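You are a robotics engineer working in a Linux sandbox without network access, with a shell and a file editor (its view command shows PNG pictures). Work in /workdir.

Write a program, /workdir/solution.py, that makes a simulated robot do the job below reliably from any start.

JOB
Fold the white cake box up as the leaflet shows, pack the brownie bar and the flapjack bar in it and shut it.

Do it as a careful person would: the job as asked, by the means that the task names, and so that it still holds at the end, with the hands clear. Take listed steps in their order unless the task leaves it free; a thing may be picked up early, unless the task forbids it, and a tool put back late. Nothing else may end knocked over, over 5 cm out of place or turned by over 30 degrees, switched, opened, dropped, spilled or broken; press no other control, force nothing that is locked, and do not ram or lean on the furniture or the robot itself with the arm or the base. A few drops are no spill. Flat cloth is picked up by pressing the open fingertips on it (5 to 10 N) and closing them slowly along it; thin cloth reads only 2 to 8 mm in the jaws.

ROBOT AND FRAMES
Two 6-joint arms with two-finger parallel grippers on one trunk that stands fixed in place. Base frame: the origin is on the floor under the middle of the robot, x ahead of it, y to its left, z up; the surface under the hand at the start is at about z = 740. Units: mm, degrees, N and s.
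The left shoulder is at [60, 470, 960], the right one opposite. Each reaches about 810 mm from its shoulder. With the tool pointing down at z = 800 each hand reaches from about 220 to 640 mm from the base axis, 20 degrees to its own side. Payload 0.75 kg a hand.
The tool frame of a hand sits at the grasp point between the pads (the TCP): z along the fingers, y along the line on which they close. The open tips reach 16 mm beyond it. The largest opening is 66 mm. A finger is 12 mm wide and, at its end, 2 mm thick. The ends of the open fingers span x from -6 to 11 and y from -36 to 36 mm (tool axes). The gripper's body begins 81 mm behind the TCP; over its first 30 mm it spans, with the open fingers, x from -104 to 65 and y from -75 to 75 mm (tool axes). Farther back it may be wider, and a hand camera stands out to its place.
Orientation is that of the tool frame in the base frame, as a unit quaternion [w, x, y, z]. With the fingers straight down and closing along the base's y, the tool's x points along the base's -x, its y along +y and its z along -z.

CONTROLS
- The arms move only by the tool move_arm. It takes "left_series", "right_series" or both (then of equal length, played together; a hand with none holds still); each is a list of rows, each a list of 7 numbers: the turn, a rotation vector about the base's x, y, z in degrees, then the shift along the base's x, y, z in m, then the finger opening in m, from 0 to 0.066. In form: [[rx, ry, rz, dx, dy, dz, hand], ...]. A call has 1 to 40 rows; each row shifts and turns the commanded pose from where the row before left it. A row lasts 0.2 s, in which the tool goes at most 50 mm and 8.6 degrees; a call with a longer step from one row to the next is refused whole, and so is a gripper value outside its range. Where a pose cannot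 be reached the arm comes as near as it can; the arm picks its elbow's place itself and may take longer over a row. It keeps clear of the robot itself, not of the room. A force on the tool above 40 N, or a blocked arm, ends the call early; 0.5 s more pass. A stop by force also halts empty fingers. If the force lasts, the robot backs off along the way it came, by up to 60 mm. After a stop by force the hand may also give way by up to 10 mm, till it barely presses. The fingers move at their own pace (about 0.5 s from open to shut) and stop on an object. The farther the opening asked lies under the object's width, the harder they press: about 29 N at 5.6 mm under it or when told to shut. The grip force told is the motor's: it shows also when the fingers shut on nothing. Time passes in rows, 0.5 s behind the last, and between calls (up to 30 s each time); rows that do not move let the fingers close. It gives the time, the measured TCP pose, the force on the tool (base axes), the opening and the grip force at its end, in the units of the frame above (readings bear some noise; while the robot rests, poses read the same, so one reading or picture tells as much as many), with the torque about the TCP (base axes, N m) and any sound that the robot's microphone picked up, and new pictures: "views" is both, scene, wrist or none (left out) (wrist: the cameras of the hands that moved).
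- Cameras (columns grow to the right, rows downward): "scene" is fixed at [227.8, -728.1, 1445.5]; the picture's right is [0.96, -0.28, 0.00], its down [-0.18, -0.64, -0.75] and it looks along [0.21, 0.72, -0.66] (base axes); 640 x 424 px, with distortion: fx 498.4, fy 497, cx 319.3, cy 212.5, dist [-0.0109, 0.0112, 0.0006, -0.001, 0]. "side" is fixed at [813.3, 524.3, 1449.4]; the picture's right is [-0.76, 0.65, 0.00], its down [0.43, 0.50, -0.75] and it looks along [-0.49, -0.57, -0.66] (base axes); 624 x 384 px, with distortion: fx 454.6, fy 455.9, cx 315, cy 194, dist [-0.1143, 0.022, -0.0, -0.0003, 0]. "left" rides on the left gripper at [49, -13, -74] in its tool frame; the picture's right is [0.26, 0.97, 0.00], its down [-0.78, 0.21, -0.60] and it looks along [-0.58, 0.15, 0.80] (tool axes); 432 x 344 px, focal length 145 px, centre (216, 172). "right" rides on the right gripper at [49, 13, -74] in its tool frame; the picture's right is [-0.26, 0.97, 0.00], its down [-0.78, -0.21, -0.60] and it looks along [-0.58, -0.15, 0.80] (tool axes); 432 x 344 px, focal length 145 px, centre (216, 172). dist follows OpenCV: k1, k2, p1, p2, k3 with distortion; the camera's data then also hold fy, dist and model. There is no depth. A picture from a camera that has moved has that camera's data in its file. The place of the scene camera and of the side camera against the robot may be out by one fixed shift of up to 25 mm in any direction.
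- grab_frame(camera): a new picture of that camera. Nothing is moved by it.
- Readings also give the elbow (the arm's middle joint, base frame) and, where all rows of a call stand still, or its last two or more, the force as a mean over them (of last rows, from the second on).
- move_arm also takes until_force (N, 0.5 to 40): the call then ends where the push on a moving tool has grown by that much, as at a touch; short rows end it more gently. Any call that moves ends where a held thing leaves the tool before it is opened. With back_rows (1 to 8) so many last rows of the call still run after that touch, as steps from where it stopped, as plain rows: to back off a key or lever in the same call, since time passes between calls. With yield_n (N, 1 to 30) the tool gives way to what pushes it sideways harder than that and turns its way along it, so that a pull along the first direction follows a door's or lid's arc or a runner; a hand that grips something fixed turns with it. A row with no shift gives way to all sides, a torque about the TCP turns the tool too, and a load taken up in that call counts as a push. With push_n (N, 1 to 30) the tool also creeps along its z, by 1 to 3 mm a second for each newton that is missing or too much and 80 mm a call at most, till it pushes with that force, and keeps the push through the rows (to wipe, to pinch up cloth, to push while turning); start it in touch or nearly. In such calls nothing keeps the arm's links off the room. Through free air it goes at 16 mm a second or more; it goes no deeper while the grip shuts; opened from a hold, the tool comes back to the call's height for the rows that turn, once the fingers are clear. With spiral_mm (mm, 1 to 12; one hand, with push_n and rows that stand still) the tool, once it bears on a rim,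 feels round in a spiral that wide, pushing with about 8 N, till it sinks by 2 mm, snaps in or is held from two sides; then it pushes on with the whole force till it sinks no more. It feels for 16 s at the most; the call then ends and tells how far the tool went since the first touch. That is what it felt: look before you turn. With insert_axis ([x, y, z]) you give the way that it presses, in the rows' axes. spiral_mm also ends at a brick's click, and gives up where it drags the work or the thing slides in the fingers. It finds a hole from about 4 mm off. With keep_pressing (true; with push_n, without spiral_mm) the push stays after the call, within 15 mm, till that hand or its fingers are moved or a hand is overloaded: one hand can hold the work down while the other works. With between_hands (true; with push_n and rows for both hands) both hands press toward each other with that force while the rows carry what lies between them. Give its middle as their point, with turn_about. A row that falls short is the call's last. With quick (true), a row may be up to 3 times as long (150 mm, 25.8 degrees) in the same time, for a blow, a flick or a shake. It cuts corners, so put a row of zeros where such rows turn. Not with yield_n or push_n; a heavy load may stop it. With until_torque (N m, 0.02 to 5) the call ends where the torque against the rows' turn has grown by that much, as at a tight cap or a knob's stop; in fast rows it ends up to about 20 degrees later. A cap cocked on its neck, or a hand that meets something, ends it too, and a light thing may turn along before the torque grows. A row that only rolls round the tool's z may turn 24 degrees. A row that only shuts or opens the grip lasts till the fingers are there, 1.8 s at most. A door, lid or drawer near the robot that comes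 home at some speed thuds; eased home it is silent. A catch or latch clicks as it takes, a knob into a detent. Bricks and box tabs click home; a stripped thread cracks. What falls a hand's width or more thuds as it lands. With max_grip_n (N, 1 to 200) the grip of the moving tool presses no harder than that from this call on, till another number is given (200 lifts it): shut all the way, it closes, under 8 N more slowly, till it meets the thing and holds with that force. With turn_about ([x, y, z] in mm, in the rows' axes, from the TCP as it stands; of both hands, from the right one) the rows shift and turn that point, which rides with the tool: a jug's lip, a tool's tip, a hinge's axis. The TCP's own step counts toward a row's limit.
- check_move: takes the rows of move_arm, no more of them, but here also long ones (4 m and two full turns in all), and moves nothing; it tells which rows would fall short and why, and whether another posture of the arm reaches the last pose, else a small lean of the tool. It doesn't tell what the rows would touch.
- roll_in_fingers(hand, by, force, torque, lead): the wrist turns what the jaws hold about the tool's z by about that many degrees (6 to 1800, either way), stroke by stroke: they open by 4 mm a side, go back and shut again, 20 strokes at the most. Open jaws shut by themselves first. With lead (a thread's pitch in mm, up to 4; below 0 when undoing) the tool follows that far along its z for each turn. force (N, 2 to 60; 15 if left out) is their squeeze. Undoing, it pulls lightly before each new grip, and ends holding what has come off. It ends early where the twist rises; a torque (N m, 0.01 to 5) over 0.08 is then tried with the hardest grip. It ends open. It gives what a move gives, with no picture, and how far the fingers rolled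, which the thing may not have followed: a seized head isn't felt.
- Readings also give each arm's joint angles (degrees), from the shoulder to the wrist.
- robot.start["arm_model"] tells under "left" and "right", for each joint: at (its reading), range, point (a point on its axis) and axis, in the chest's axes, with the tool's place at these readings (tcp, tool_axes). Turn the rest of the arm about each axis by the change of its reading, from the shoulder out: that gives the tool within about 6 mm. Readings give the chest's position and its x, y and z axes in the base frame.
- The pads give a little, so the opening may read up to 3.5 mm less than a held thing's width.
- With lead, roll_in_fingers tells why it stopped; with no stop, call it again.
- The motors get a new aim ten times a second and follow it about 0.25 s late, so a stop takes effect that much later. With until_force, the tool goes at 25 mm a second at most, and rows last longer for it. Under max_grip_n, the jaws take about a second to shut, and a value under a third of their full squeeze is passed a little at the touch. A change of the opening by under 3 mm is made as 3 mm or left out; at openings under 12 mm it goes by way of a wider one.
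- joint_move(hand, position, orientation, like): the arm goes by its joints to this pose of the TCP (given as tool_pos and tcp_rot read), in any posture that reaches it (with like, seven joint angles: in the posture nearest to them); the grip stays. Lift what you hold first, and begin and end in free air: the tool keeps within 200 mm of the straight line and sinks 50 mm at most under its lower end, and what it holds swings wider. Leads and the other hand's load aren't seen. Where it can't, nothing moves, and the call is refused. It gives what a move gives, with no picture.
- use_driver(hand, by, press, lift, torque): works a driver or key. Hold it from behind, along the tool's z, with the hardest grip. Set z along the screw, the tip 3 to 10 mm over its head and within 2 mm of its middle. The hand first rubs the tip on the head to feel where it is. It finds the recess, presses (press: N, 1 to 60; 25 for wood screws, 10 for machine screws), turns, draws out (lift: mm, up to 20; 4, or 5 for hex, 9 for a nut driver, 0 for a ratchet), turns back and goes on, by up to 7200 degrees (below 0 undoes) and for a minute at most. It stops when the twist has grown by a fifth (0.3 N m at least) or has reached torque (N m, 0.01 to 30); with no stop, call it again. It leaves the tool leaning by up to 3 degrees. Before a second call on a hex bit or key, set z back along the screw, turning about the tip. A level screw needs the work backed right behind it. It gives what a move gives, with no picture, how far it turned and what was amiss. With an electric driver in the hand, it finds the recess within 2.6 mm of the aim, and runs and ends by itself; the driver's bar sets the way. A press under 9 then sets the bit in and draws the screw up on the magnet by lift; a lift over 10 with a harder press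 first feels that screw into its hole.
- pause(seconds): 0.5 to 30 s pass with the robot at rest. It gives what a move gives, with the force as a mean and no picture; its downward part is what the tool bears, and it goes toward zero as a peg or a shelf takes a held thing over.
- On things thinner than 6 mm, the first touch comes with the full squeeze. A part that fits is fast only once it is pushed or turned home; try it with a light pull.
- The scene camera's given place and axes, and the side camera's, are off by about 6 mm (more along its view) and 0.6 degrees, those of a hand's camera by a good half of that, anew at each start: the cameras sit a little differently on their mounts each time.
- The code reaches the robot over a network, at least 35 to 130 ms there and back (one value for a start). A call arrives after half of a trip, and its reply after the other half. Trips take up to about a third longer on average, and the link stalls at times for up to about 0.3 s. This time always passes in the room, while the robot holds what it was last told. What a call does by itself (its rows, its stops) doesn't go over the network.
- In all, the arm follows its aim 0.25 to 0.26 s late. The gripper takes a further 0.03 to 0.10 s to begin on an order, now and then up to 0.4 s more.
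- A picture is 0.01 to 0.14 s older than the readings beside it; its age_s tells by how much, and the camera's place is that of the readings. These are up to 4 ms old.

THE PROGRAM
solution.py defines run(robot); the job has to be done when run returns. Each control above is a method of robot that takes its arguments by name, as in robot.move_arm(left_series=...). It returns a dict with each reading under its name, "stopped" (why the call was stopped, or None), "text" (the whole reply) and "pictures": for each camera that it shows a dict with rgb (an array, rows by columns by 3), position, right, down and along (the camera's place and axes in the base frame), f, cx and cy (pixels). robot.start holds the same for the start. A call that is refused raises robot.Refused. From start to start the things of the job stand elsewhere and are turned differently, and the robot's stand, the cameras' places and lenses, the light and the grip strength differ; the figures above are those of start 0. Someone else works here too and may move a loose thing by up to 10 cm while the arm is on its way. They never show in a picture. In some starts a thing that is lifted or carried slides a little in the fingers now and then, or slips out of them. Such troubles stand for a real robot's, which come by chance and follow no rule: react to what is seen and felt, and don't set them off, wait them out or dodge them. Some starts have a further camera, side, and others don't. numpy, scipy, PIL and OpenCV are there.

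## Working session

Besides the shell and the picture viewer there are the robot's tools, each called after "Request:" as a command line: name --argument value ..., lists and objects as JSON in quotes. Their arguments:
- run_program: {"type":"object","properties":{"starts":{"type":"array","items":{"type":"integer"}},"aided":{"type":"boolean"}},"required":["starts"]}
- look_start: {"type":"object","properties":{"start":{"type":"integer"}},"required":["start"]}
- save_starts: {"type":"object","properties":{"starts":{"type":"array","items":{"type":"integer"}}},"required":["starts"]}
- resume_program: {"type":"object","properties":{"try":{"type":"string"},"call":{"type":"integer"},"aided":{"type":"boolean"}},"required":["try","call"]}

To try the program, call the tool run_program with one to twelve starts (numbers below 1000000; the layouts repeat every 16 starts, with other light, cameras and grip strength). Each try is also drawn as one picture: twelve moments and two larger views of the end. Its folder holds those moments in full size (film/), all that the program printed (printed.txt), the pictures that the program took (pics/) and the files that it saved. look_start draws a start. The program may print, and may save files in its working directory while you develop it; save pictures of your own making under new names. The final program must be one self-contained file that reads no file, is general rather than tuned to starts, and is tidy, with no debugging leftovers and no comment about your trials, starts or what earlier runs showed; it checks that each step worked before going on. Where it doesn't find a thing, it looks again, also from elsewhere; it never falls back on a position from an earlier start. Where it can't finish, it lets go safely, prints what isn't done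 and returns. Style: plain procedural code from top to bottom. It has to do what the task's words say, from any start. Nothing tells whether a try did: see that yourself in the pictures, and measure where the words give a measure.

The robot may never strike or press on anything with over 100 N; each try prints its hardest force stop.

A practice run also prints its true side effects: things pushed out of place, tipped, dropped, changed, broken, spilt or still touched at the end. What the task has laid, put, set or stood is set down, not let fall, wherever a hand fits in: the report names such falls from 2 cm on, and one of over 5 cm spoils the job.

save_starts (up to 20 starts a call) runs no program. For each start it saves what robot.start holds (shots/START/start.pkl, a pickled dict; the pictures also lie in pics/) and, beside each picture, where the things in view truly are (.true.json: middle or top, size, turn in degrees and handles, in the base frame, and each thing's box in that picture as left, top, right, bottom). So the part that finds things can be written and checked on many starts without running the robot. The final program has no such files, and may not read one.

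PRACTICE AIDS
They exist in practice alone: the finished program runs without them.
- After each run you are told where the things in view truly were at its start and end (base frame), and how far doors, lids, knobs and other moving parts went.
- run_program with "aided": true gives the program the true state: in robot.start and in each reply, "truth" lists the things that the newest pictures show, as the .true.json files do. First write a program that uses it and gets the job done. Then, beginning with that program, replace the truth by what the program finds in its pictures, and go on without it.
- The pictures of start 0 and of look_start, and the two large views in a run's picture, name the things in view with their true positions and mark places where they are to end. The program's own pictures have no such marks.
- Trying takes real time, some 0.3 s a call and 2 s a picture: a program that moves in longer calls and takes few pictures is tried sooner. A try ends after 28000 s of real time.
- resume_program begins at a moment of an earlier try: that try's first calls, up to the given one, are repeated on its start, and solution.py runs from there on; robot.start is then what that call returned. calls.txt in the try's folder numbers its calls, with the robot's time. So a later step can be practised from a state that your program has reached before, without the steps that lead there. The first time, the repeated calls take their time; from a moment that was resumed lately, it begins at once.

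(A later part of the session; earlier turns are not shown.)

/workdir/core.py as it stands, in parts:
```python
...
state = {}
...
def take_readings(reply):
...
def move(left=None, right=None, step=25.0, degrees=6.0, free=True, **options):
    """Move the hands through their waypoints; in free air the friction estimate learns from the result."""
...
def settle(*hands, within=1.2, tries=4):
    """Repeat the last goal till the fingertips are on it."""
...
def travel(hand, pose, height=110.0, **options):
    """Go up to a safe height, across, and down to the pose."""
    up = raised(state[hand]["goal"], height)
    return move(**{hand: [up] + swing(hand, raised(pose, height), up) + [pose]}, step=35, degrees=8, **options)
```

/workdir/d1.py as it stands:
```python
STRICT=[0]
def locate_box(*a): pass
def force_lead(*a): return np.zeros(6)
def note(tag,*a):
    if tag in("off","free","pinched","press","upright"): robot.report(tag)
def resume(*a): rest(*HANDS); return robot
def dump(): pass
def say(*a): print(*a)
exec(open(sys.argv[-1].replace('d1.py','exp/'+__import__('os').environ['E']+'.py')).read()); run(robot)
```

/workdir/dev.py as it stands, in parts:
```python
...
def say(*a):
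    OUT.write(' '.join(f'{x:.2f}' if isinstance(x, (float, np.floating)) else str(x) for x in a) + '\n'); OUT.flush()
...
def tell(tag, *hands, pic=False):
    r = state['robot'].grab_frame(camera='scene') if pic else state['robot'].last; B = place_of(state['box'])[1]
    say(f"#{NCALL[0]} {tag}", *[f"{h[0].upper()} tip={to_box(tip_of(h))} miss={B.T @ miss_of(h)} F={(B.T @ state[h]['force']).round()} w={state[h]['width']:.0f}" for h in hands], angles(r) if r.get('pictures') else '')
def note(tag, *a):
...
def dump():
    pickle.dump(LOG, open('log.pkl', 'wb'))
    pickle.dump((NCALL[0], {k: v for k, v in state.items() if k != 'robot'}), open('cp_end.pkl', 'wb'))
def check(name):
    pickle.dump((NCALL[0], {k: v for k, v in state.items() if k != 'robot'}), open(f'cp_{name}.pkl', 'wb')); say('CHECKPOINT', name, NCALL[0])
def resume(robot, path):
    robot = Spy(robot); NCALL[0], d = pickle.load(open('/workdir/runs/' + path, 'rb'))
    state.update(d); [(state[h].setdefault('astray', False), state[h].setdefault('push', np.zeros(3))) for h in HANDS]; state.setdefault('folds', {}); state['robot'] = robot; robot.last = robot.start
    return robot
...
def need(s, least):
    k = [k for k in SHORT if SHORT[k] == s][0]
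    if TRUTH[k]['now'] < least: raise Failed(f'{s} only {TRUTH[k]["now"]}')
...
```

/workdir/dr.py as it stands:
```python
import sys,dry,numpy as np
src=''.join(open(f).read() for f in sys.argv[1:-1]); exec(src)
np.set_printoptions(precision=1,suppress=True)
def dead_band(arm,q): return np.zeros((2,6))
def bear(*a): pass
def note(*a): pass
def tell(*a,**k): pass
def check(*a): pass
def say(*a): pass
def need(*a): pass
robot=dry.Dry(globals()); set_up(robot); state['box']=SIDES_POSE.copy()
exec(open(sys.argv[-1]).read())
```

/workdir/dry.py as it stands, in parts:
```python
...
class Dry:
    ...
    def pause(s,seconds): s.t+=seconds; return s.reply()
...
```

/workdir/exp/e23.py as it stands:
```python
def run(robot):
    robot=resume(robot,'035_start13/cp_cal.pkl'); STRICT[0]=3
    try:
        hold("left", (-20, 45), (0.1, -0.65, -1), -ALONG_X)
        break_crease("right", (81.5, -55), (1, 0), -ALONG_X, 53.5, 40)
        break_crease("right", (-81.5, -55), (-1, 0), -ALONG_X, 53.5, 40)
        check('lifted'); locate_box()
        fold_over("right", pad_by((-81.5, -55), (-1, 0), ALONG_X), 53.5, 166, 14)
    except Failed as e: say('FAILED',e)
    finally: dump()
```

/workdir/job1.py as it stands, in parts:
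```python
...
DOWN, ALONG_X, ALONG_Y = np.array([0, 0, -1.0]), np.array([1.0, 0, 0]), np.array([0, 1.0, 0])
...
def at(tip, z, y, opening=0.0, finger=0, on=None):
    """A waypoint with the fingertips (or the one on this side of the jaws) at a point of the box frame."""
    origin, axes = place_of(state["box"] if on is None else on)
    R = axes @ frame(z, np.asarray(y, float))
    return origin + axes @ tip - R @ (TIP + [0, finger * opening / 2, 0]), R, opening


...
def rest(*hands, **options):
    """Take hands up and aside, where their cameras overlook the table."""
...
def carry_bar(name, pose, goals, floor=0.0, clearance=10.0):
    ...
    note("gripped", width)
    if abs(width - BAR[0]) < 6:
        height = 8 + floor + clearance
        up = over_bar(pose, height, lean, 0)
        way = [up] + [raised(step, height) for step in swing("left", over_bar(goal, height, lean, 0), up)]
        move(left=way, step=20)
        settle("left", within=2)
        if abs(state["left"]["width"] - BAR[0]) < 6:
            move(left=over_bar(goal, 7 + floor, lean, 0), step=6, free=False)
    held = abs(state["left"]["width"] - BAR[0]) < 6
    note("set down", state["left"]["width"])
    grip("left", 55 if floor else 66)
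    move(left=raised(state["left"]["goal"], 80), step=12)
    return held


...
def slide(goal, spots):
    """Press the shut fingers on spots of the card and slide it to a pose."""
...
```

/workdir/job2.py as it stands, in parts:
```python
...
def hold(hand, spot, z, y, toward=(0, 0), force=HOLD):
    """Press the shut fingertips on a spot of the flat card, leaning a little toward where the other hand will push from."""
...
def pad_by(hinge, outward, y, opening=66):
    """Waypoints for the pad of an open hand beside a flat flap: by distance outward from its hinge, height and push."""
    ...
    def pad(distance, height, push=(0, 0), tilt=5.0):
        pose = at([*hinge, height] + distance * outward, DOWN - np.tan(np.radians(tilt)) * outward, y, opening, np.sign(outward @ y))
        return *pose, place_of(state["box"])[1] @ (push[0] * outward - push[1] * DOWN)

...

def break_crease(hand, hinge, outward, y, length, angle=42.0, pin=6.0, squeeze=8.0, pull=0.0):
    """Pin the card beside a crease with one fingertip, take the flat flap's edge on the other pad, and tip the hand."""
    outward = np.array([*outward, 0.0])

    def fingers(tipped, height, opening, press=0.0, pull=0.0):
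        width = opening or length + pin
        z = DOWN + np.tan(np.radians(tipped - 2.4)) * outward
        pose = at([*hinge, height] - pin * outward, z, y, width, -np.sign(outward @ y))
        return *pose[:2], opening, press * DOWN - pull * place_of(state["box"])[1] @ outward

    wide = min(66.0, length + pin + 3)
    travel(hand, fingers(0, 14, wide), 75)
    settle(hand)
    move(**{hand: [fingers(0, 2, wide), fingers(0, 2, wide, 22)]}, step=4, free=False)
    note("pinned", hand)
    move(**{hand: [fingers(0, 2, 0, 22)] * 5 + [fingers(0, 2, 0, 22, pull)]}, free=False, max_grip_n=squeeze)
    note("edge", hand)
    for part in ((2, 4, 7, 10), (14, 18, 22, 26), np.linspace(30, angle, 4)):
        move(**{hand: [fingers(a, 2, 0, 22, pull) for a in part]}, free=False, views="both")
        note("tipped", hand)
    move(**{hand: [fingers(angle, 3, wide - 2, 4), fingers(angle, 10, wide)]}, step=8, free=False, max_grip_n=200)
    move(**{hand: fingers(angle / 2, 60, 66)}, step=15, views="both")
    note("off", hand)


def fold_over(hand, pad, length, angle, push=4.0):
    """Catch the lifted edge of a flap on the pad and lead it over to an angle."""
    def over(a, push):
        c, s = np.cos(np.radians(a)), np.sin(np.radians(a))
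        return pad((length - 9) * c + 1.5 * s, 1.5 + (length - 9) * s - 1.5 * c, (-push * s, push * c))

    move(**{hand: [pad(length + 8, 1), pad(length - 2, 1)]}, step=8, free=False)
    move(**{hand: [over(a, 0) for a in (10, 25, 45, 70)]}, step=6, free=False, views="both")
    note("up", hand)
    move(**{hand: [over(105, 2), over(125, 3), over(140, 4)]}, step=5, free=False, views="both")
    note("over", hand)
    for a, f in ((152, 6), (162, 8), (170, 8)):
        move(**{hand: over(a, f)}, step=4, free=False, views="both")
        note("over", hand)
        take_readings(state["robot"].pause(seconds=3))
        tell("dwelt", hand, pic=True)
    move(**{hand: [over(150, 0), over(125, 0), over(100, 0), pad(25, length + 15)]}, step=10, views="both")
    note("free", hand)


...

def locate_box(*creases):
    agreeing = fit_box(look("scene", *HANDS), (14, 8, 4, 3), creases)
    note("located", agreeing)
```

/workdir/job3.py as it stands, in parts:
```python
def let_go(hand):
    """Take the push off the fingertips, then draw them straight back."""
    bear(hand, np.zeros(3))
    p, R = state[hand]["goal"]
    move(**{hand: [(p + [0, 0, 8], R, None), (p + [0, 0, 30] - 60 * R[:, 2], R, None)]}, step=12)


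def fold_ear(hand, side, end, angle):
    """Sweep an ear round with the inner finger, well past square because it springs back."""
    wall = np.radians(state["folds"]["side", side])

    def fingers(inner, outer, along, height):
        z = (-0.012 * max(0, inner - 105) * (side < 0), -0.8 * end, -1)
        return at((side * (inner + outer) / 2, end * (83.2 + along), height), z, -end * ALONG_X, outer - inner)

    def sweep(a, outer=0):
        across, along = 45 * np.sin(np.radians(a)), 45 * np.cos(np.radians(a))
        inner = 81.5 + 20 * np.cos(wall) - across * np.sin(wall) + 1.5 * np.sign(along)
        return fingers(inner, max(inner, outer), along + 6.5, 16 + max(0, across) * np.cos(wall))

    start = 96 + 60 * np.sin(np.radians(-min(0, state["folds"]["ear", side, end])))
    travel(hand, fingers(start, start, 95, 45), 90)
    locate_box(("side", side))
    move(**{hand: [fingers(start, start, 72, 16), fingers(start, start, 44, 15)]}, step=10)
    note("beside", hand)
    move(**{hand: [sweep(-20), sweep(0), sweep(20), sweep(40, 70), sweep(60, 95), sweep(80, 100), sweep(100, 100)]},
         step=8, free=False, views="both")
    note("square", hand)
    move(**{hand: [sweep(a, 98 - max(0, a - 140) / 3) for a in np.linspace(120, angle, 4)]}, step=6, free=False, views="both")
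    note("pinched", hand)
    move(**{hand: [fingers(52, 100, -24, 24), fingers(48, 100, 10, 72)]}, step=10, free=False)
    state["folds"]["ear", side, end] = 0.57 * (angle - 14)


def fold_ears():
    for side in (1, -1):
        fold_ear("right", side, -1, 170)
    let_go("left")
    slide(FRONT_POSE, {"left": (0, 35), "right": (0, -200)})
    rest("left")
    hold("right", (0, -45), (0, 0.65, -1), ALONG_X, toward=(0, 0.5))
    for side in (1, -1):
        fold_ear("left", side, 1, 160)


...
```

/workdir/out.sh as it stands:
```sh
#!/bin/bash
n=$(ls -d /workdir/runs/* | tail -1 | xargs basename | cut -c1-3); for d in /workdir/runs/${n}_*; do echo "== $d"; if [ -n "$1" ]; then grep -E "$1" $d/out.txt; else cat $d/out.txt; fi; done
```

```bash
cd /workdir; sed -i 's/    move(\*\*{hand: \[pad(length + 8, 1), pad(length - 2, 1)\]}, step=8, free=False)/    travel(hand, pad(length + 8, 14), 75)\n&/' job2.py; sed -i 's/(-20, 45)/(0, 115)/' exp/e23.py; sed -i "s/check('lifted'); locate_box()/check('lifted'); let_go('left'); hold('left', (0, 35), (0.1, -0.65, -1), -ALONG_X); locate_box()/" exp/e23.py;  E=e23 python3 dr.py core.py vis.py job1.py job2.py job3.py d1.py 2>&1 | tail; ./mk.sh core.py vis.py job1.py job2.py job3.py dev.py exp/e23.py
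```

```text
press                        t=9 hands 159 plate 110 leaf 122 table 36 extra 999 q3>71 |q4|<51 q5>23 |q6|<114 F 26 [-14.  13.  17.]
off                          t=25 hands 50 plate 157 leaf 8 table 53 extra 999 q3>60 |q4|<64 q5>30 |q6|<55 F 43 [ 35.  24. -10.]
off                          t=41 hands 49 plate 13 leaf 61 table 53 extra 999 q3>82 |q4|<24 q5>37 |q6|<60 F 30 [ 20.  20. -11.]
press                        t=48 hands -8 plate 111 leaf 122 table 36 extra 999 q3>72 |q4|<49 q5>24 |q6|<129 F 32 [-18.  21.  16.]
free                         t=80 hands 21 plate 6 leaf 109 table 83 extra 999 q3>99 |q4|<14 q5>34 |q6|<153 F 25 [-18. -16.   8.]
```

Request:
resume_program --try "035_start13" --call 143 --aided true

```text
start 13: the program ran to its end; ended at 381 s after 43 calls; force stops 0; side effects: cake box is still touched; picture: runs/037_start13/film.png
truly, at the start (base frame, mm): white cake box middle [364.0, -102.0, 742.0], turned 156.0 degrees; brownie bar middle [355.0, 180.0, 749.0], turned 138.0 degrees; white cake box inside top [363.0, -104.0, 743.0], turned 156.0 degrees; flapjack bar middle [493.0, 163.0, 749.0], turned 89.0 degrees; white cake box back wall middle [318.0, -206.0, 742.0], turned to -0.0 degrees (shut 90.0, open 0.0); white cake box right side middle [264.0, -59.0, 742.0], turned to 0.0 degrees (shut 90.0, open 0.0); white cake box right back ear middle [220.0, -162.0, 742.0], turned to 0.0 degrees (shut 90.0, open 0.0); white cake box left side middle [463.0, -146.0, 742.0], turned to -0.0 degrees (shut 90.0, open 0.0); white cake box front wall middle [409.0, 2.0, 742.0], turned to -0.0 degrees (shut 90.0, open 0.0); white cake box left back ear middle [418.0, -249.0, 742.0], turned to 0.0 degrees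 (shut 90.0, open 0.0); white cake box right front ear middle [310.0, 44.0, 742.0], turned to -0.0 degrees (shut 90.0, open 0.0); white cake box wall top middle [421.0, 29.0, 742.0], turned to 0.0 degrees (shut 90.0, open 0.0); white cake box lid middle [275.0, -305.0, 741.0], turned to 0.0 degrees (shut 90.0, open 0.0); white cake box left front ear middle [508.0, -42.0, 742.0], turned to 0.0 degrees (shut 90.0, open 0.0); white cake box right lid wing middle [184.0, -269.0, 742.0], turned to 0.0 degrees (shut 90.0, open 0.0); white cake box inner wall middle [433.0, 56.0, 742.0], turned to 0.0 degrees (shut 90.0, open 0.0)
truly, at the end (base frame, mm): white cake box middle [388.0, -100.0, 741.0], turned 177.0 degrees; brownie bar middle [473.0, 296.0, 749.0], turned 81.0 degrees; white cake box inside top [388.0, -101.0, 743.0], turned 177.0 degrees; flapjack bar middle [328.0, 292.0, 749.0], turned 89.0 degrees; white cake box front wall middle [394.0, 13.0, 741.0], turned to -0.0 degrees (shut 90.0, open 0.0); white cake box right back ear middle [283.0, -199.0, 770.0], turned to -43.2 degrees (shut 90.0, open 0.0); white cake box right side middle [309.0, -95.0, 768.0], turned to 95.6 degrees (shut 90.0, open 0.0); white cake box wall top middle [396.0, 43.0, 742.0], turned to 0.2 degrees (shut 90.0, open 0.0); white cake box right front ear middle [296.0, 11.0, 770.0], turned to -40.6 degrees (shut 90.0, open 0.0); white cake box left side middle [496.0, -106.0, 744.0], turned to 4.5 degrees (shut 90.0, open 0.0); white cake box back wall middle [382.0, -213.0, 742.0], turned to 0.0 degrees (shut 90.0, open 0.0); white cake box left front ear middle [502.0, 7.0, 744.0], turned to 0.0 degrees (shut 90.0, open 0.0); white cake box inner wall middle [397.0, 73.0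, 742.0], turned to -0.0 degrees (shut 90.0, open 0.0); white cake box right lid wing middle [278.0, -319.0, 742.0], turned to 0.1 degrees (shut 90.0, open 0.0); white cake box left back ear middle [490.0, -218.0, 744.0], turned to 0.0 degrees (shut 90.0, open 0.0); white cake box lid middle [376.0, -321.0, 742.0], turned to -0.0 degrees (shut 90.0, open 0.0)
truly, parts that move: white cake box back wall turns from 90 (shut) to 0 (open) degrees: -0 at the start, -0 to -0 on the way, 0 at the end; white cake box right side turns from 90 (shut) to 0 (open) degrees: 0 at the start, 0 to 160.8 on the way, 95.6 at the end; white cake box right back ear turns from 90 (shut) to 0 (open) degrees: 0 at the start, -77.9 to 0 on the way, -43.2 at the end; white cake box left side turns from 90 (shut) to 0 (open) degrees: -0 at the start, -0 to 11.5 on the way, 4.5 at the end; white cake box front wall turns from 90 (shut) to 0 (open) degrees: -0 at the start, -0 to -0 on the way, -0 at the end; white cake box left back ear turns from 90 (shut) to 0 (open) degrees: 0 at the start, 0 to 0 on the way, 0 at the end; white cake box right front ear turns from 90 (shut) to 0 (open) degrees: -0 at the start, -72.5 to -0 on the way, -40.6 at the end; white cake box wall top turns from 90 (shut) to 0 (open) degrees: 0 at the start, 0 to 0.2 on the way, 0.2 at the end
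```

```bash
cd /workdir; ./out.sh
```

```text
== /workdir/runs/037_start13
#146 touch L tip=[  0.3 114.3   5.9] miss=[ 0.3 -0.7  3.9] F=[-5.  6.  9.] w=0 
#147 press L tip=[ -0.1 114.5   5.6] miss=[0. 0. 0.] F=[ 8. -9. 16.] w=0 
#150 pinned R tip=[107.1 -54.9   1.1] miss=[0.4 0.1 0.4] F=[ 4.  3. 25.] w=62 
#151 edge R tip=[104.8 -54.8   1.5] miss=[-0.4  0.2  0.8] F=[21. 15.  8.] w=58 
#152 tipped R tip=[104.2 -55.    6.6] miss=[-0.8  0.   0.6] F=[18. 13.  9.] w=58 dbox [-1.5  1.4 -0.2] LS=12
#153 tipped R tip=[ 95.5 -55.2  11.5] miss=[-7.3 -0.2 -2.4] F=[ 8. 11.  8.] w=43 dbox [-1.5  1.4 -0.2] LS=4
#154 tipped R tip=[ 91.8 -62.1   9.9] miss=[ -7.2  -7.1 -10.3] F=[2. 3. 2.] w=17 dbox [-1.5  1.4 -0.2] 
#156 off R tip=[106.4 -54.7  69.5] miss=[-0.6  0.3 -0.5] F=[-11. -11.   1.] w=66 dbox [-3.5  2.4 -0.2] 
#158 pinned R tip=[-106.8  -54.7    1.3] miss=[-0.   0.3  0.6] F=[ 5.  7. 28.] w=63 
#159 edge R tip=[-107.   -54.8    1.2] miss=[-1.7  0.2  0.5] F=[ 2.  8. 29.] w=62 
#160 tipped R tip=[-106.5  -54.8    6.9] miss=[-1.5  0.2  1. ] F=[-10. -10.  25.] w=60 dbox [-3.5  2.4 -0.2] RS=12
#161 tipped R tip=[-103.1  -54.8   15.1] miss=[-0.3  0.2  1.1] F=[-10. -11.  23.] w=59 dbox [-3.5  2.4 -0.2] RS=30
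#162 tipped R tip=[-99.5 -54.7  20.9] miss=[-0.4  0.3  0.8] F=[-12. -11.  24.] w=56 dbox [-3.5  2.4 -0.2] RS=46
#164 off R tip=[-106.1  -53.4   72.6] miss=[0.8 1.6 2.6] F=[10. 12. -5.] w=66 dbox [-3.5  2.4 -0.2] RS=19
CHECKPOINT lifted 164
#168 touch L tip=[ 0.6 33.6  5.7] miss=[ 0.6 -1.4  3.7] F=[-8. 11.  8.] w=0 
#169 press L tip=[ 0.7 32.9  5.6] miss=[0. 0. 0.] F=[ 10. -12.  20.] w=0 
#172 located [129   4  60] [ 388.3 -102.6   -3.6]  | true dbox [-0.3  1.6 -0.4] 
#175 up R tip=[-69.8 -55.8  42.3] miss=[-4.5 -0.8 -3.4] F=[ -5.  -2. -11.] w=66 dbox [-1.3  1.6 -0.4] RS=66
#176 over R tip=[-17.3 -55.2  34.9] miss=[-1.8 -0.2  0.8] F=[-12. -10.   8.] w=66 dbox [-1.3  2.6  0.6] RS=136 RFE=-2 RBE=-2
#177 over R tip=[-12.4 -54.3  29.9] miss=[-2.4  0.7  3.3] F=[-15.  -9.  14.] w=66 dbox [-0.3  2.6  0.6] RS=145 RFE=-21 RBE=-21
#179 dwelt R tip=[-11.3 -54.1  28.3] miss=[-1.3  0.9  1.8] F=[-12.  -6.  11.] w=66 dbox [-0.3  2.6  0.6] RS=147 RFE=-29 RBE=-29
#180 over R tip=[ -8.1 -54.8  23.4] miss=[-1.4  0.2  3.8] F=[-13.  -9.  17.] w=66 dbox [-0.3  2.6  0.6] RS=155 RFE=-55 RBE=-55
#182 dwelt R tip=[ -6.8 -54.9  20.5] miss=[-0.1  0.1  0.9] F=[-11.  -6.  12.] w=66 dbox [-0.3  2.6  0.6] RS=159 RFE=-72 RBE=-73
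#183 over R tip=[ -6.3 -55.1  19.4] miss=[-1.2 -0.1  5.8] F=[-11. -11.  22.] w=66 dbox [-0.3  2.6  0.6] RS=161 RBE=-77
#185 dwelt R tip=[ -5.9 -54.8  19.2] miss=[-0.8  0.2  5.6] F=[-11. -11.  23.] w=66 dbox [-0.3  2.6  0.6] RBE=-78
#186 free R tip=[-72.9 -55.3  71.9] miss=[ 0.7 -0.3  0.6] F=[ 8. 11. -6.] w=66 dbox [-0.3  2.6  0.6] RS=96 RFE=-41 RBE=-43
```

```bash
cd /workdir; python3 - <<'E'
s=open('job2.py').read()
old=s[s.index('def break_crease'):s.index('def fold_over')]
new='''def break_crease(hand, hinge, outward, y, length, angle=42.0, pin=7.0, squeeze=8.0):
    """Pin the card beside a crease with one fingertip, take the flat flap's edge on the other pad, and tip the hand."""
    outward = np.array([*outward, 0.0])

    def fingers(tipped, height, opening, press=0.0):
        width = opening or length + pin + 1.5
        z = DOWN + np.tan(np.radians(tipped - 2.4)) * outward
        pose = at([*hinge, height - min(0, tipped)] - pin * outward, z, y, width, -np.sign(outward @ y))
        return *pose[:2], opening, press * DOWN

    wide = min(66.0, length + pin + 3)
    travel(hand, fingers(-3.5, 14, wide), 75)
    settle(hand)
    move(**{hand: [fingers(-3.5, 2, wide), fingers(-3.5, 2, wide, 22)]}, step=4, free=False)
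    note("pinned", hand)
    move(**{hand: [fingers(a, 2, 0, 22) for a in [-3.5] * 4 + [*np.arange(-3, 3.1, 0.4)]]}, free=False, max_grip_n=squeeze, views="both")
    note("edge", hand)
    move(**{hand: [fingers(a, 2, 0, 22) for a in np.linspace(6, angle, 10)]}, free=False, views="both")
    note("tipped", hand)
    move(**{hand: [fingers(angle, 3, wide - 2, 4), fingers(angle, 10, wide)]}, step=8, free=False, max_grip_n=200)
    move(**{hand: fingers(angle / 2, 60, 66)}, step=15, views="both")
    note("off", hand)


'''
s=s.replace(old,new)
old=s[s.index('    move(**{hand: [over(105, 2)'):s.index('    note("free", hand)')]
new='''    for dwell in push:
        move(**{hand: [over(70, 0), over(105, 2), over(125, 3), over(angle, 4)]}, step=5, free=False, views="both")
        note("over", hand)
        if dwell: take_readings(state["robot"].pause(seconds=dwell))
        move(**{hand: [over(125, 0), over(100, 0), over(55, 0)]}, step=10, views="both")
        note("back %d" % dwell, hand)
    move(**{hand: [pad(45, length + 15)]}, step=10, views="both")
'''
s=s.replace(old,new)
open('job2.py','w').write(s)
E
cat > exp/e23.py <<'E'
def run(robot):
    robot=resume(robot,'035_start13/cp_cal.pkl'); STRICT[0]=3
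    try:
        break_crease("right", (81.5, -55), (1, 0), -ALONG_X, 53.5, 40)
        break_crease("right", (-81.5, -55), (-1, 0), -ALONG_X, 53.5, 40)
        rest("right"); hold('left', (0, 35), (0.1, -0.65, -1), -ALONG_X); locate_box(); check('lifted')
        fold_over("right", pad_by((-81.5, -55), (-1, 0), ALONG_X), 53.5, 138, (0, 3, 10, 30))
    except Failed as e: say('FAILED',e)
    finally: dump()
E
./mk.sh core.py vis.py job1.py job2.py job3.py dev.py exp/e23.py
```

```text
(no output)
```

Request:
resume_program --try "035_start13" --call 143 --aided true

```text
start 13: the program ran to its end; ended at 431 s after 42 calls; force stops 1, the hardest at 43 N; side effects: cake box is still touched; picture: runs/038_start13/film.png
truly, at the start (base frame, mm): white cake box middle [364.0, -102.0, 742.0], turned 156.0 degrees; brownie bar middle [355.0, 180.0, 749.0], turned 138.0 degrees; white cake box inside top [363.0, -104.0, 743.0], turned 156.0 degrees; flapjack bar middle [493.0, 163.0, 749.0], turned 89.0 degrees; white cake box back wall middle [318.0, -206.0, 742.0], turned to -0.0 degrees (shut 90.0, open 0.0); white cake box right side middle [264.0, -59.0, 742.0], turned to 0.0 degrees (shut 90.0, open 0.0); white cake box right back ear middle [220.0, -162.0, 742.0], turned to 0.0 degrees (shut 90.0, open 0.0); white cake box left side middle [463.0, -146.0, 742.0], turned to -0.0 degrees (shut 90.0, open 0.0); white cake box front wall middle [409.0, 2.0, 742.0], turned to -0.0 degrees (shut 90.0, open 0.0); white cake box left back ear middle [418.0, -249.0, 742.0], turned to 0.0 degrees (shut 90.0, open 0.0); white cake box right front ear middle [310.0, 44.0, 742.0], turned to -0.0 degrees (shut 90.0, open 0.0); white cake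 box wall top middle [421.0, 29.0, 742.0], turned to 0.0 degrees (shut 90.0, open 0.0); white cake box lid middle [275.0, -305.0, 741.0], turned to 0.0 degrees (shut 90.0, open 0.0); white cake box left front ear middle [508.0, -42.0, 742.0], turned to 0.0 degrees (shut 90.0, open 0.0); white cake box right lid wing middle [184.0, -269.0, 742.0], turned to 0.0 degrees (shut 90.0, open 0.0); white cake box inner wall middle [433.0, 56.0, 742.0], turned to 0.0 degrees (shut 90.0, open 0.0)
truly, at the end (base frame, mm): white cake box middle [387.0, -98.0, 741.0], turned 176.0 degrees; brownie bar middle [473.0, 296.0, 749.0], turned 81.0 degrees; white cake box inside top [387.0, -100.0, 743.0], turned 176.0 degrees; flapjack bar middle [328.0, 292.0, 749.0], turned 89.0 degrees; white cake box front wall middle [395.0, 15.0, 742.0], turned to 0.0 degrees (shut 90.0, open 0.0); white cake box wall top middle [397.0, 45.0, 742.0], turned to 0.0 degrees (shut 90.0, open 0.0); white cake box right back ear middle [272.0, -204.0, 742.0], turned to 1.1 degrees (shut 90.0, open 0.0); white cake box right side middle [280.0, -91.0, 742.0], turned to 0.0 degrees (shut 90.0, open 0.0); white cake box left side middle [495.0, -105.0, 742.0], turned to 0.0 degrees (shut 90.0, open 0.0); white cake box right front ear middle [287.0, 21.0, 742.0], turned to 0.0 degrees (shut 90.0, open 0.0); white cake box inner wall middle [399.0, 74.0, 742.0], turned to 0.0 degrees (shut 90.0, open 0.0); white cake box left front ear middle [503.0, 7.0, 742.0], turned to 0.3 degrees (shut 90.0, open 0.0); white cake box back wall middle [380.0, -211.0, 741.0], turned to 0.0 degrees (shut 90.0, open 0.0); white cake box right lid wing middle [275.0, -316.0, 742.0], turned to 0.1 degrees (shut 90.0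, open 0.0); white cake box left back ear middle [488.0, -218.0, 742.0], turned to 0.4 degrees (shut 90.0, open 0.0); white cake box lid middle [373.0, -319.0, 742.0], turned to -0.0 degrees (shut 90.0, open 0.0)
truly, parts that move: white cake box back wall turns from 90 (shut) to 0 (open) degrees: -0 at the start, -0 to -0 on the way, 0 at the end; white cake box right side turns from 90 (shut) to 0 (open) degrees: 0 at the start, 0 to 0 on the way, 0 at the end; white cake box right back ear turns from 90 (shut) to 0 (open) degrees: 0 at the start, 0 to 1.2 on the way, 1.1 at the end; white cake box left side turns from 90 (shut) to 0 (open) degrees: -0 at the start, -0 to 3.6 on the way, 0 at the end; white cake box front wall turns from 90 (shut) to 0 (open) degrees: -0 at the start, -0 to 0.1 on the way, 0 at the end; white cake box left back ear turns from 90 (shut) to 0 (open) degrees: 0 at the start, 0 to 0.4 on the way, 0.4 at the end; white cake box right front ear turns from 90 (shut) to 0 (open) degrees: -0 at the start, -0 to -0 on the way, 0 at the end; white cake box wall top turns from 90 (shut) to 0 (open) degrees: 0 at the start, 0 to 0 on the way, 0 at the end
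```

```bash
cd /workdir; ./out.sh
```

```text
== /workdir/runs/038_start13
#149 pinned R tip=[105.2 -56.2   2.7] miss=[-0.9 -1.2  0.5] F=[11.  9. 31.] w=64 
#150 edge R tip=[106.9 -59.9   3.2] miss=[ 1.4 -4.9  0.9] F=[18. 11. 10.] w=40 dbox [-7.5  1.4 -0.2] LS=4
#151 tipped R tip=[ 92.9 -66.3   5.9] miss=[ -6.1 -11.3 -15. ] F=[ 4.  2. -0.] w=0 dbox [-5.5 -1.6 -1.2] LS=0
#153 off R tip=[106.1 -57.5  68.2] miss=[ 0.1 -2.5 -1.7] F=[-14. -12.   2.] w=66 dbox [-16.5   3.4  -1.2] 
  STOP 158 stopped in row 8 (right hand): the force on the tool passed its limit at 43 N (the reading
#158 pinned R tip=[-106.7  -55.5    6.5] miss=[0. 0. 0.] F=[-3. -3.  2.] w=66 
#159 edge R tip=[-108.3  -53.2    2.8] miss=[-2.8  1.8  0.4] F=[-5. -5. 11.] w=0 dbox [-8.5  2.4 -1.2] RBE=1
#160 tipped R tip=[-99.  -55.2  14.8] miss=[ 0.1 -0.2 -6.1] F=[-12. -10.   4.] w=0 dbox [-9.5  0.4 -0.2] 
#162 off R tip=[-103.5  -47.9   79.3] miss=[2.5 7.1 9.3] F=[11. 12. -4.] w=66 dbox [-3.5  3.4 -1.2] 
#166 touch L tip=[-0.4 35.3  5.8] miss=[-0.4  0.3  3.8] F=[-11.  12.  11.] w=0 
#167 press L tip=[-0.6 35.2  5.5] miss=[0. 0. 0.] F=[  8. -10.  21.] w=0 
#170 located [204  56 149] [ 389.3 -101.4   -3.8]  | true dbox [-1.3  1.4 -0.2] 
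CHECKPOINT lifted 170
#173 up R tip=[-67.  -51.   49.3] miss=[-1.7  4.   3.6] F=[-2. -1. -8.] w=66 dbox [-1.3  2.4 -0.2] 
#174 over R tip=[-16.8 -52.7  33.7] miss=[-0.2  2.3 -1.6] F=[-5. -5.  3.] w=66 dbox [-1.3  2.4 -0.2] 
#175 back 0 R tip=[-72.7 -53.2  43.3] miss=[2.7 1.8 3.4] F=[ 8. 12. -6.] w=66 dbox [-1.3  2.4 -0.2] 
#176 over R tip=[-18.8 -54.8  32.4] miss=[-2.3  0.2 -2.9] F=[-9. -9.  4.] w=66 dbox [-1.3  2.4 -0.2] 
#178 back 3 R tip=[-74.8 -54.7  41.3] miss=[0.6 0.3 1.3] F=[ 8. 11. -5.] w=66 dbox [-1.3  2.4 -0.2] 
#179 over R tip=[-19.4 -54.1  31.7] miss=[-2.9  0.9 -3.6] F=[ -9. -10.   3.] w=66 dbox [-1.3  2.4 -0.2] 
#181 back 10 R tip=[-76.5 -54.5  40.4] miss=[-1.2  0.5  0.4] F=[ 9. 12. -5.] w=66 dbox [-1.3  2.4 -0.2] 
#182 over R tip=[-18.6 -54.2  31.8] miss=[-2.   0.8 -3.5] F=[-10. -10.   2.] w=66 dbox [-1.3  2.4 -0.2] 
#184 back 30 R tip=[-75.6 -55.4  39.7] miss=[-0.2 -0.4 -0.3] F=[ 8. 12. -6.] w=66 dbox [-2.3  3.4 -0.2] 
#185 free R tip=[-95.9 -52.   70.8] miss=[-2.3  3.  -0.5] F=[ 7. 10. -6.] w=66 dbox [-2.3  3.4 -0.2] 
```

```bash
cd /workdir; python3 - <<'E'
s=open('job2.py').read()
old=s[s.index('def break_crease'):s.index('def fold_over')]
new='''def break_crease(hand, hinge, outward, y, length, angle=42.0, pin=6.0, squeeze=12.0, extra=0.0):
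    """Pin the card beside a crease with one fingertip, take the flat flap's edge on the other pad, and tip the hand."""
    outward = np.array([*outward, 0.0])

    def fingers(tipped, height, opening, press=0.0, width=None):
        z = DOWN + np.tan(np.radians(tipped - 2.4)) * outward
        pose = at([*hinge, height] - pin * outward, z, y, width or opening, -np.sign(outward @ y))
        return *pose[:2], opening, press * DOWN

    def pinch(tipped):
        width = length + pin * np.cos(np.radians(tipped))
        return fingers(tipped, 2, width - 7, 22 + extra, width)

    wide = min(66.0, length + pin + 3)
    travel(hand, fingers(0, 14, wide), 75)
    settle(hand)
    move(**{hand: [fingers(0, 2, wide), fingers(0, 2, wide, 22)]}, step=4, free=False)
    note("pinned", hand)
    move(**{hand: [pinch(0)] * 4}, free=False, max_grip_n=squeeze)
    note("edge", hand)
    move(**{hand: [pinch(a) for a in np.linspace(3, angle, 10)]}, free=False, views="both")
    note("tipped", hand)
    move(**{hand: [fingers(angle, 3, wide - 2, 4), fingers(angle, 10, wide)]}, step=8, free=False, max_grip_n=200)
    move(**{hand: fingers(angle / 2, 60, 66)}, step=15, views="both")
    note("off", hand)


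'''
s=s.replace(old,new)
open('job2.py','w').write(s)
E
sed -i 's/(1, 0), -ALONG_X, 53.5, 40)$/(1, 0), -ALONG_X, 53.5, 40, extra=12); need("LS", 8)/' exp/e23.py; cat exp/e23.py
./mk.sh core.py vis.py job1.py job2.py job3.py dev.py exp/e23.py
```

```text
def run(robot):
    robot=resume(robot,'035_start13/cp_cal.pkl'); STRICT[0]=3
    try:
        break_crease("right", (81.5, -55), (1, 0), -ALONG_X, 53.5, 40, extra=12); need("LS", 8)
        break_crease("right", (-81.5, -55), (-1, 0), -ALONG_X, 53.5, 40)
        rest("right"); hold('left', (0, 35), (0.1, -0.65, -1), -ALONG_X); locate_box(); check('lifted')
        fold_over("right", pad_by((-81.5, -55), (-1, 0), ALONG_X), 53.5, 138, (0, 3, 10, 30))
    except Failed as e: say('FAILED',e)
    finally: dump()
```

Request:
resume_program --try "035_start13" --call 143 --aided true

```text
start 13: the program ran to its end; ended at 422 s after 39 calls; force stops 0; side effects: cake box is still touched; picture: runs/039_start13/film.png
truly, at the start (base frame, mm): white cake box middle [364.0, -102.0, 742.0], turned 156.0 degrees; brownie bar middle [355.0, 180.0, 749.0], turned 138.0 degrees; white cake box inside top [363.0, -104.0, 743.0], turned 156.0 degrees; flapjack bar middle [493.0, 163.0, 749.0], turned 89.0 degrees; white cake box back wall middle [318.0, -206.0, 742.0], turned to -0.0 degrees (shut 90.0, open 0.0); white cake box right side middle [264.0, -59.0, 742.0], turned to 0.0 degrees (shut 90.0, open 0.0); white cake box right back ear middle [220.0, -162.0, 742.0], turned to 0.0 degrees (shut 90.0, open 0.0); white cake box left side middle [463.0, -146.0, 742.0], turned to -0.0 degrees (shut 90.0, open 0.0); white cake box front wall middle [409.0, 2.0, 742.0], turned to -0.0 degrees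 (shut 90.0, open 0.0); white cake box left back ear middle [418.0, -249.0, 742.0], turned to 0.0 degrees (shut 90.0, open 0.0); white cake box right front ear middle [310.0, 44.0, 742.0], turned to -0.0 degrees (shut 90.0, open 0.0); white cake box wall top middle [421.0, 29.0, 742.0], turned to 0.0 degrees (shut 90.0, open 0.0); white cake box lid middle [275.0, -305.0, 741.0], turned to 0.0 degrees (shut 90.0, open 0.0); white cake box left front ear middle [508.0, -42.0, 742.0], turned to 0.0 degrees (shut 90.0, open 0.0); white cake box right lid wing middle [184.0, -269.0, 742.0], turned to 0.0 degrees (shut 90.0, open 0.0); white cake box inner wall middle [433.0, 56.0, 742.0], turned to 0.0 degrees (shut 90.0, open 0.0)
truly, at the end (base frame, mm): white cake box middle [391.0, -99.0, 741.0], turned 176.0 degrees; brownie bar middle [473.0, 296.0, 749.0], turned 81.0 degrees; white cake box inside top [391.0, -101.0, 743.0], turned 176.0 degrees; flapjack bar middle [328.0, 292.0, 749.0], turned 89.0 degrees; white cake box front wall middle [398.0, 14.0, 742.0], turned to 0.0 degrees (shut 90.0, open 0.0); white cake box right back ear middle [298.0, -206.0, 768.0], turned to -0.9 degrees (shut 90.0, open 0.0); white cake box right side middle [306.0, -94.0, 768.0], turned to 81.9 degrees (shut 90.0, open 0.0); white cake box wall top middle [400.0, 44.0, 742.0], turned to -0.0 degrees (shut 90.0, open 0.0); white cake box right front ear middle [312.0, 19.0, 768.0], turned to -0.9 degrees (shut 90.0, open 0.0); white cake box left side middle [498.0, -106.0, 749.0], turned to 16.3 degrees (shut 90.0, open 0.0); white cake box inner wall middle [401.0, 73.0, 742.0], turned to -0.0 degrees (shut 90.0, open 0.0); white cake box left front ear middle [504.0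, 7.0, 749.0], turned to 0.0 degrees (shut 90.0, open 0.0); white cake box back wall middle [384.0, -212.0, 741.0], turned to 0.0 degrees (shut 90.0, open 0.0); white cake box right lid wing middle [279.0, -317.0, 742.0], turned to 0.1 degrees (shut 90.0, open 0.0); white cake box left back ear middle [490.0, -218.0, 749.0], turned to 0.0 degrees (shut 90.0, open 0.0); white cake box lid middle [377.0, -320.0, 741.0], turned to -0.0 degrees (shut 90.0, open 0.0)
truly, parts that move: white cake box back wall turns from 90 (shut) to 0 (open) degrees: -0 at the start, -0 to 0.1 on the way, 0 at the end; white cake box right side turns from 90 (shut) to 0 (open) degrees: 0 at the start, 0 to 137.6 on the way, 81.9 at the end; white cake box right back ear turns from 90 (shut) to 0 (open) degrees: 0 at the start, -6.1 to 0 on the way, -0.9 at the end; white cake box left side turns from 90 (shut) to 0 (open) degrees: -0 at the start, -0 to 42.4 on the way, 16.3 at the end; white cake box front wall turns from 90 (shut) to 0 (open) degrees: -0 at the start, -0 to 0.1 on the way, 0 at the end; white cake box left back ear turns from 90 (shut) to 0 (open) degrees: 0 at the start, 0 to 0 on the way, 0 at the end; white cake box right front ear turns from 90 (shut) to 0 (open) degrees: -0 at the start, -6.1 to -0 on the way, -0.9 at the end; white cake box wall top turns from 90 (shut) to 0 (open) degrees: 0 at the start, 0 to 0 on the way, -0 at the end
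```

```bash
cd /workdir; ./out.sh
```

```text
== /workdir/runs/039_start13
#146 pinned R tip=[107.9 -54.    1.6] miss=[1.2 1.  0.9] F=[ 9.  6. 27.] w=63 
#147 edge R tip=[105.4 -54.1   1.8] miss=[0.2 0.9 1. ] F=[17. 13. 16.] w=58 
#148 tipped R tip=[ 97.3 -56.7  20.1] miss=[-1.2 -1.7  0.4] F=[14. 12. 17.] w=53 dbox [-3.5  0.4 -1.2] LS=42
#150 off R tip=[106.6 -54.9  69.1] miss=[-0.4  0.1 -0.8] F=[-13. -12.   1.] w=66 dbox [-3.5  0.4 -1.2] LS=16
#154 pinned R tip=[-106.6  -54.8    1.4] miss=[0.2 0.2 0.7] F=[ 2.  3. 27.] w=63 
#155 edge R tip=[-106.6  -54.6    1.4] miss=[-1.4  0.4  0.7] F=[-3. -4. 26.] w=62 
#156 tipped R tip=[-101.1  -54.2   20.7] miss=[-2.5  0.8  1. ] F=[-15. -10.  26.] w=55 dbox [-4.5  0.4 -1.2] RS=45
#158 off R tip=[-107.8  -54.3   71.4] miss=[-0.8  0.7  1.4] F=[10. 11. -4.] w=66 dbox [-0.5  1.4 -1.2] RS=19
#163 touch L tip=[ 1.3 36.   5.8] miss=[1.3 1.  3.8] F=[-8.  9. 10.] w=0 
#164 press L tip=[ 1.2 36.1  5.5] miss=[0. 0. 0.] F=[ 6. -9. 19.] w=0 
#167 located [119   0 130] [ 392.5 -102.9   -4.1]  | true dbox [-1.5  1.9  0.1] 
CHECKPOINT lifted 167
#170 up R tip=[-70.9 -55.6  40.9] miss=[-5.6 -0.6 -4.8] F=[ -5.  -2. -13.] w=66 dbox [-1.5  2.9  0.1] RS=66
#171 over R tip=[-20.1 -55.5  35. ] miss=[-3.5 -0.5 -0.3] F=[-11.  -9.   6.] w=66 dbox [-1.5  2.9  0.1] RS=134
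#172 back 0 R tip=[-74.1 -54.7  41.7] miss=[1.3 0.3 1.7] F=[10. 11. -6.] w=66 dbox [-1.5  2.9  0.1] RS=68
#173 over R tip=[-19.9 -54.2  35. ] miss=[-3.4  0.8 -0.3] F=[-11.  -9.   6.] w=66 dbox [-2.5  2.9  0.1] RS=135
#175 back 3 R tip=[-75.7 -54.8  39.8] miss=[-0.3  0.2 -0.2] F=[ 8. 10. -5.] w=66 dbox [-2.5  2.9  0.1] RS=78 RFE=-1 RBE=-1
#176 over R tip=[-19.4 -54.6  35.1] miss=[-2.8  0.4 -0.1] F=[-10. -10.   7.] w=66 dbox [-2.5  2.9  0.1] RS=135
#178 back 10 R tip=[-75.5 -54.6  40.6] miss=[-0.2  0.4  0.6] F=[ 8. 12. -5.] w=66 dbox [-2.5  2.9  0.1] RS=81
#179 over R tip=[-19.4 -54.7  35.1] miss=[-2.8  0.3 -0.1] F=[-11.  -9.   6.] w=66 dbox [-2.5  3.9  0.1] RS=135
#181 back 30 R tip=[-76.  -55.4  39.9] miss=[-0.6 -0.4 -0.1] F=[ 8. 11. -5.] w=66 dbox [-1.5  3.9  0.1] RS=82
#182 free R tip=[-95.9 -52.5  70.8] miss=[-2.3  2.5 -0.6] F=[ 7. 10. -7.] w=66 dbox [-1.5  3.9  0.1] 
```

```bash
cd /workdir; python3 - <<'E'
s=open('job2.py').read()
old=s[s.index('def fold_over'):s.index('def locate_box')]
new='''def dwell(seconds=7.0):
    """Keep a crease bent for a while, so that it sets."""
    take_readings(state["robot"].pause(seconds=seconds))


def fold_over(hand, pad, length, angle, push=4.0):
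    """Catch the lifted edge of a flap on the pad, lead it over to an angle and let the crease set there."""
    def over(a, push):
        c, s = np.cos(np.radians(a)), np.sin(np.radians(a))
        return pad((length - 9) * c + 1.5 * s, 1.5 + (length - 9) * s - 1.5 * c, (-push * s, push * c))

    travel(hand, pad(length + 8, 14), 75)
    move(**{hand: [pad(length + 8, 1), pad(length - 2, 1)]}, step=8, free=False)
    move(**{hand: [over(a, 0) for a in (10, 25, 45, 70)] + [over(105, 2), over(125, 3), over(140, 4), over(angle, push)]}, step=5, free=False)
    dwell()
    tell("over", hand, pic=True)
    move(**{hand: [over(135, 0), over(100, 0), pad(25, length + 15)]}, step=10, views="both")
    note("free", hand)


def raise_sides(first=True):
    if first:
        for side in (-1, 1):
            break_crease("right", (side * 81.5, -55), (side, 0), -ALONG_X, 53.5, 40, extra=12 * (side > 0))
            need("RS" if side < 0 else "LS", 5)
            state["folds"]["side", side] = 16
            locate_box(("side", side))
        rest("right")
        hold("left", (0, 35), (0.1, -0.65, -1), -ALONG_X)
        locate_box()
    for side in (-1, 1):
        fold_over("right", pad_by((side * 81.5, -55), (side, 0), ALONG_X), 53.5, 149, 6)
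        state["folds"].update({("side", side): 88, ("ear", side, 1): -12, ("ear", side, -1): -12})
        locate_box(("side", side), ("ear", side, 1), ("ear", side, -1))
        need("RS" if side < 0 else "LS", 78)


'''
s=s.replace(old,new)
open('job2.py','w').write(s)
s=open('job3.py').read()
s=s.replace('''    note("pinched", hand)
''','''    dwell()
    tell("pinched", hand, pic=True)
''').replace('''step=6, free=False, views="both")
    dwell''','''step=6, free=False)
    dwell''').replace('0.57 * (angle - 14)','88').replace('-1, 170)','-1, 148)').replace('1, 160)','1, 148)')
s=s.replace('''step=8, free=False, views="both")
    note("square", hand)''','''step=8, free=False)''').replace('''    note("beside", hand)
''','')
s=s.replace('''    let_go("left")
    slide(''','''    check("back_ears")
    let_go("left")
    slide(''')
open('job3.py','w').write(s)
E
cat > exp/e23.py <<'E'
def run(robot):
    robot=resume(robot,'039_start13/cp_lifted.pkl'); STRICT[0]=2
    try:
        state['folds'].update({('side',1):16,('side',-1):19})
        raise_sides(False); check('sides'); fold_ears(); locate_box(); check('ears')
    except Failed as e: say('FAILED',e)
    finally: dump()
E
./mk.sh core.py vis.py job1.py job2.py job3.py dev.py exp/e23.py
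```

```text
(no output)
```

Request:
resume_program --try "039_start13" --call 167 --aided true

```text
start 13: the program ran to its end; ended at 443 s after 47 calls; force stops 0; side effects: none; picture: runs/040_start13/film.png
truly, at the start (base frame, mm): white cake box middle [364.0, -102.0, 742.0], turned 156.0 degrees; brownie bar middle [355.0, 180.0, 749.0], turned 138.0 degrees; white cake box inside top [363.0, -104.0, 743.0], turned 156.0 degrees; flapjack bar middle [493.0, 163.0, 749.0], turned 89.0 degrees; white cake box back wall middle [318.0, -206.0, 742.0], turned to -0.0 degrees (shut 90.0, open 0.0); white cake box right side middle [264.0, -59.0, 742.0], turned to 0.0 degrees (shut 90.0, open 0.0); white cake box right back ear middle [220.0, -162.0, 742.0], turned to 0.0 degrees (shut 90.0, open 0.0); white cake box left side middle [463.0, -146.0, 742.0], turned to -0.0 degrees (shut 90.0, open 0.0); white cake box front wall middle [409.0, 2.0, 742.0], turned to -0.0 degrees (shut 90.0, open 0.0); white cake box left back ear middle [418.0, -249.0, 742.0], turned to 0.0 degrees (shut 90.0, open 0.0); white cake box right front ear middle [310.0, 44.0, 742.0], turned to -0.0 degrees (shut 90.0, open 0.0); white cake box wall top middle [421.0, 29.0, 742.0], turned to 0.0 degrees (shut 90.0, open 0.0); white cake box lid middle [275.0, -305.0, 741.0], turned to 0.0 degrees (shut 90.0, open 0.0); white cake box left front ear middle [508.0, -42.0, 742.0], turned to 0.0 degrees (shut 90.0, open 0.0); white cake box right lid wing middle [184.0, -269.0, 742.0], turned to 0.0 degrees (shut 90.0, open 0.0); white cake box inner wall middle [433.0, 56.0, 742.0], turned to 0.0 degrees (shut 90.0, open 0.0)
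truly, at the end (base frame, mm): white cake box middle [390.0, -97.0, 741.0], turned 175.0 degrees; brownie bar middle [473.0, 296.0, 749.0], turned 81.0 degrees; white cake box inside top [390.0, -99.0, 743.0], turned 175.0 degrees; flapjack bar middle [328.0, 292.0, 749.0], turned 89.0 degrees; white cake box lid middle [372.0, -318.0, 741.0], turned to -0.0 degrees (shut 90.0, open 0.0); white cake box front wall middle [399.0, 16.0, 742.0], turned to 0.0 degrees (shut 90.0, open 0.0); white cake box right side middle [303.0, -90.0, 767.0], turned to 76.9 degrees (shut 90.0, open 0.0); white cake box left side middle [477.0, -104.0, 768.0], turned to 78.4 degrees (shut 90.0, open 0.0); white cake box back wall middle [381.0, -210.0, 741.0], turned to -0.0 degrees (shut 90.0, open 0.0); white cake box left lid wing middle [469.0, -329.0, 742.0], turned to 0.1 degrees (shut 90.0, open 0.0); white cake box wall top middle [402.0, 46.0, 742.0], turned to -0.0 degrees (shut 90.0, open 0.0); white cake box right lid wing middle [275.0, -313.0, 742.0], turned to 0.1 degrees (shut 90.0, open 0.0); white cake box right front ear middle [306.0, 22.0, 766.0], turned to -11.6 degrees (shut 90.0, open 0.0); white cake box left front ear middle [490.0, 7.0, 767.0], turned to -9.3 degrees (shut 90.0, open 0.0); white cake box left back ear middle [441.0, -186.0, 773.0], turned to 87.2 degrees (shut 90.0, open 0.0); white cake box lid flap middle [364.0, -421.0, 742.0], turned to 0.0 degrees (shut 90.0, open 0.0)
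truly, parts that move: white cake box back wall turns from 90 (shut) to 0 (open) degrees: -0 at the start, -0 to 0.1 on the way, -0 at the end; white cake box right side turns from 90 (shut) to 0 (open) degrees: 0 at the start, 0 to 145.9 on the way, 76.9 at the end; white cake box right back ear turns from 90 (shut) to 0 (open) degrees: 0 at the start, -26.8 to 143.9 on the way, 84.7 at the end; white cake box left side turns from 90 (shut) to 0 (open) degrees: -0 at the start, -0 to 144.9 on the way, 78.4 at the end; white cake box front wall turns from 90 (shut) to 0 (open) degrees: -0 at the start, -0 to 0.1 on the way, 0 at the end; white cake box left back ear turns from 90 (shut) to 0 (open) degrees: 0 at the start, -23.8 to 148.1 on the way, 87.2 at the end; white cake box right front ear turns from 90 (shut) to 0 (open) degrees: -0 at the start, -26.9 to -0 on the way, -11.6 at the end; white cake box wall top turns from 90 (shut) to 0 (open) degrees: 0 at the start, 0 to 0 on the way, -0 at the end
```

```bash
cd /workdir; ./out.sh
```

```text
== /workdir/runs/040_start13
#172 over R tip=[-13.9 -54.1  28.1] miss=[-2.7  0.9 -0.5] F=[-10.  -7.  11.] w=66 dbox [-1.5  2.9  0.1] RS=146 LS=16 RFE=-27 RBE=-27
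#173 free R tip=[-72.3 -55.6  72.2] miss=[ 1.4 -0.6  0.8] F=[ 5.  5. -6.] w=66 dbox [-1.5  2.9  0.1] RS=86 RFE=-12 RBE=-12
#176 located [169  14  74] [ 391.7 -101.    -3.7] RS=86 LS=16 RFE=-11 RBE=-12 | true dbox [-0.7  1.  -0.3] 
#181 over R tip=[ 13.  -54.6  29.7] miss=[1.8 0.4 1.1] F=[ 6.  0. 10.] w=66 dbox [-1.7  2.  -0.3] LS=145 LFE=-24 LBE=-24
#182 free R tip=[ 72.6 -56.9  71.5] miss=[-1.1 -1.9  0.1] F=[-17. -11.   0.] w=66 dbox [-1.7  2.  -0.3] LS=85 LFE=-9 LBE=-9
#185 located [219   2  80] [ 390.7 -100.8   -4.1] RS=86 LS=85 RFE=-11 LFE=-12 RBE=-12 LBE=-14 | true dbox [-0.7  1.8  0.1] 
CHECKPOINT sides 185
#189 located [232   3  36] [ 390.8 -101.    -4.1] RS=86 LS=85 RFE=-11 LFE=-12 RBE=-12 LBE=-14 | true dbox [-0.8  2.   0.1] 
#194 pinched R tip=[ 79.  -50.1  17.8] miss=[ 2.4  1.4 -0.2] F=[-6. -4.  4.] w=37 dbox [-0.8  2.   0.1] LS=80 LBE=148
#199 located [173   5   9] [ 390.5 -100.8   -4.2] RS=86 LS=85 RFE=-11 LFE=-12 RBE=-12 LBE=88 | true dbox [-0.5  1.8  0.2] LS=78 LBE=87
#204 pinched R tip=[-73.9 -48.3  19.8] miss=[2.6 3.2 2.2] F=[-2. -4.  5.] w=38 dbox [-0.5  3.8 -0.8] RS=81 RBE=144
CHECKPOINT back_ears 205
FAILED the flat box isn't seen
```

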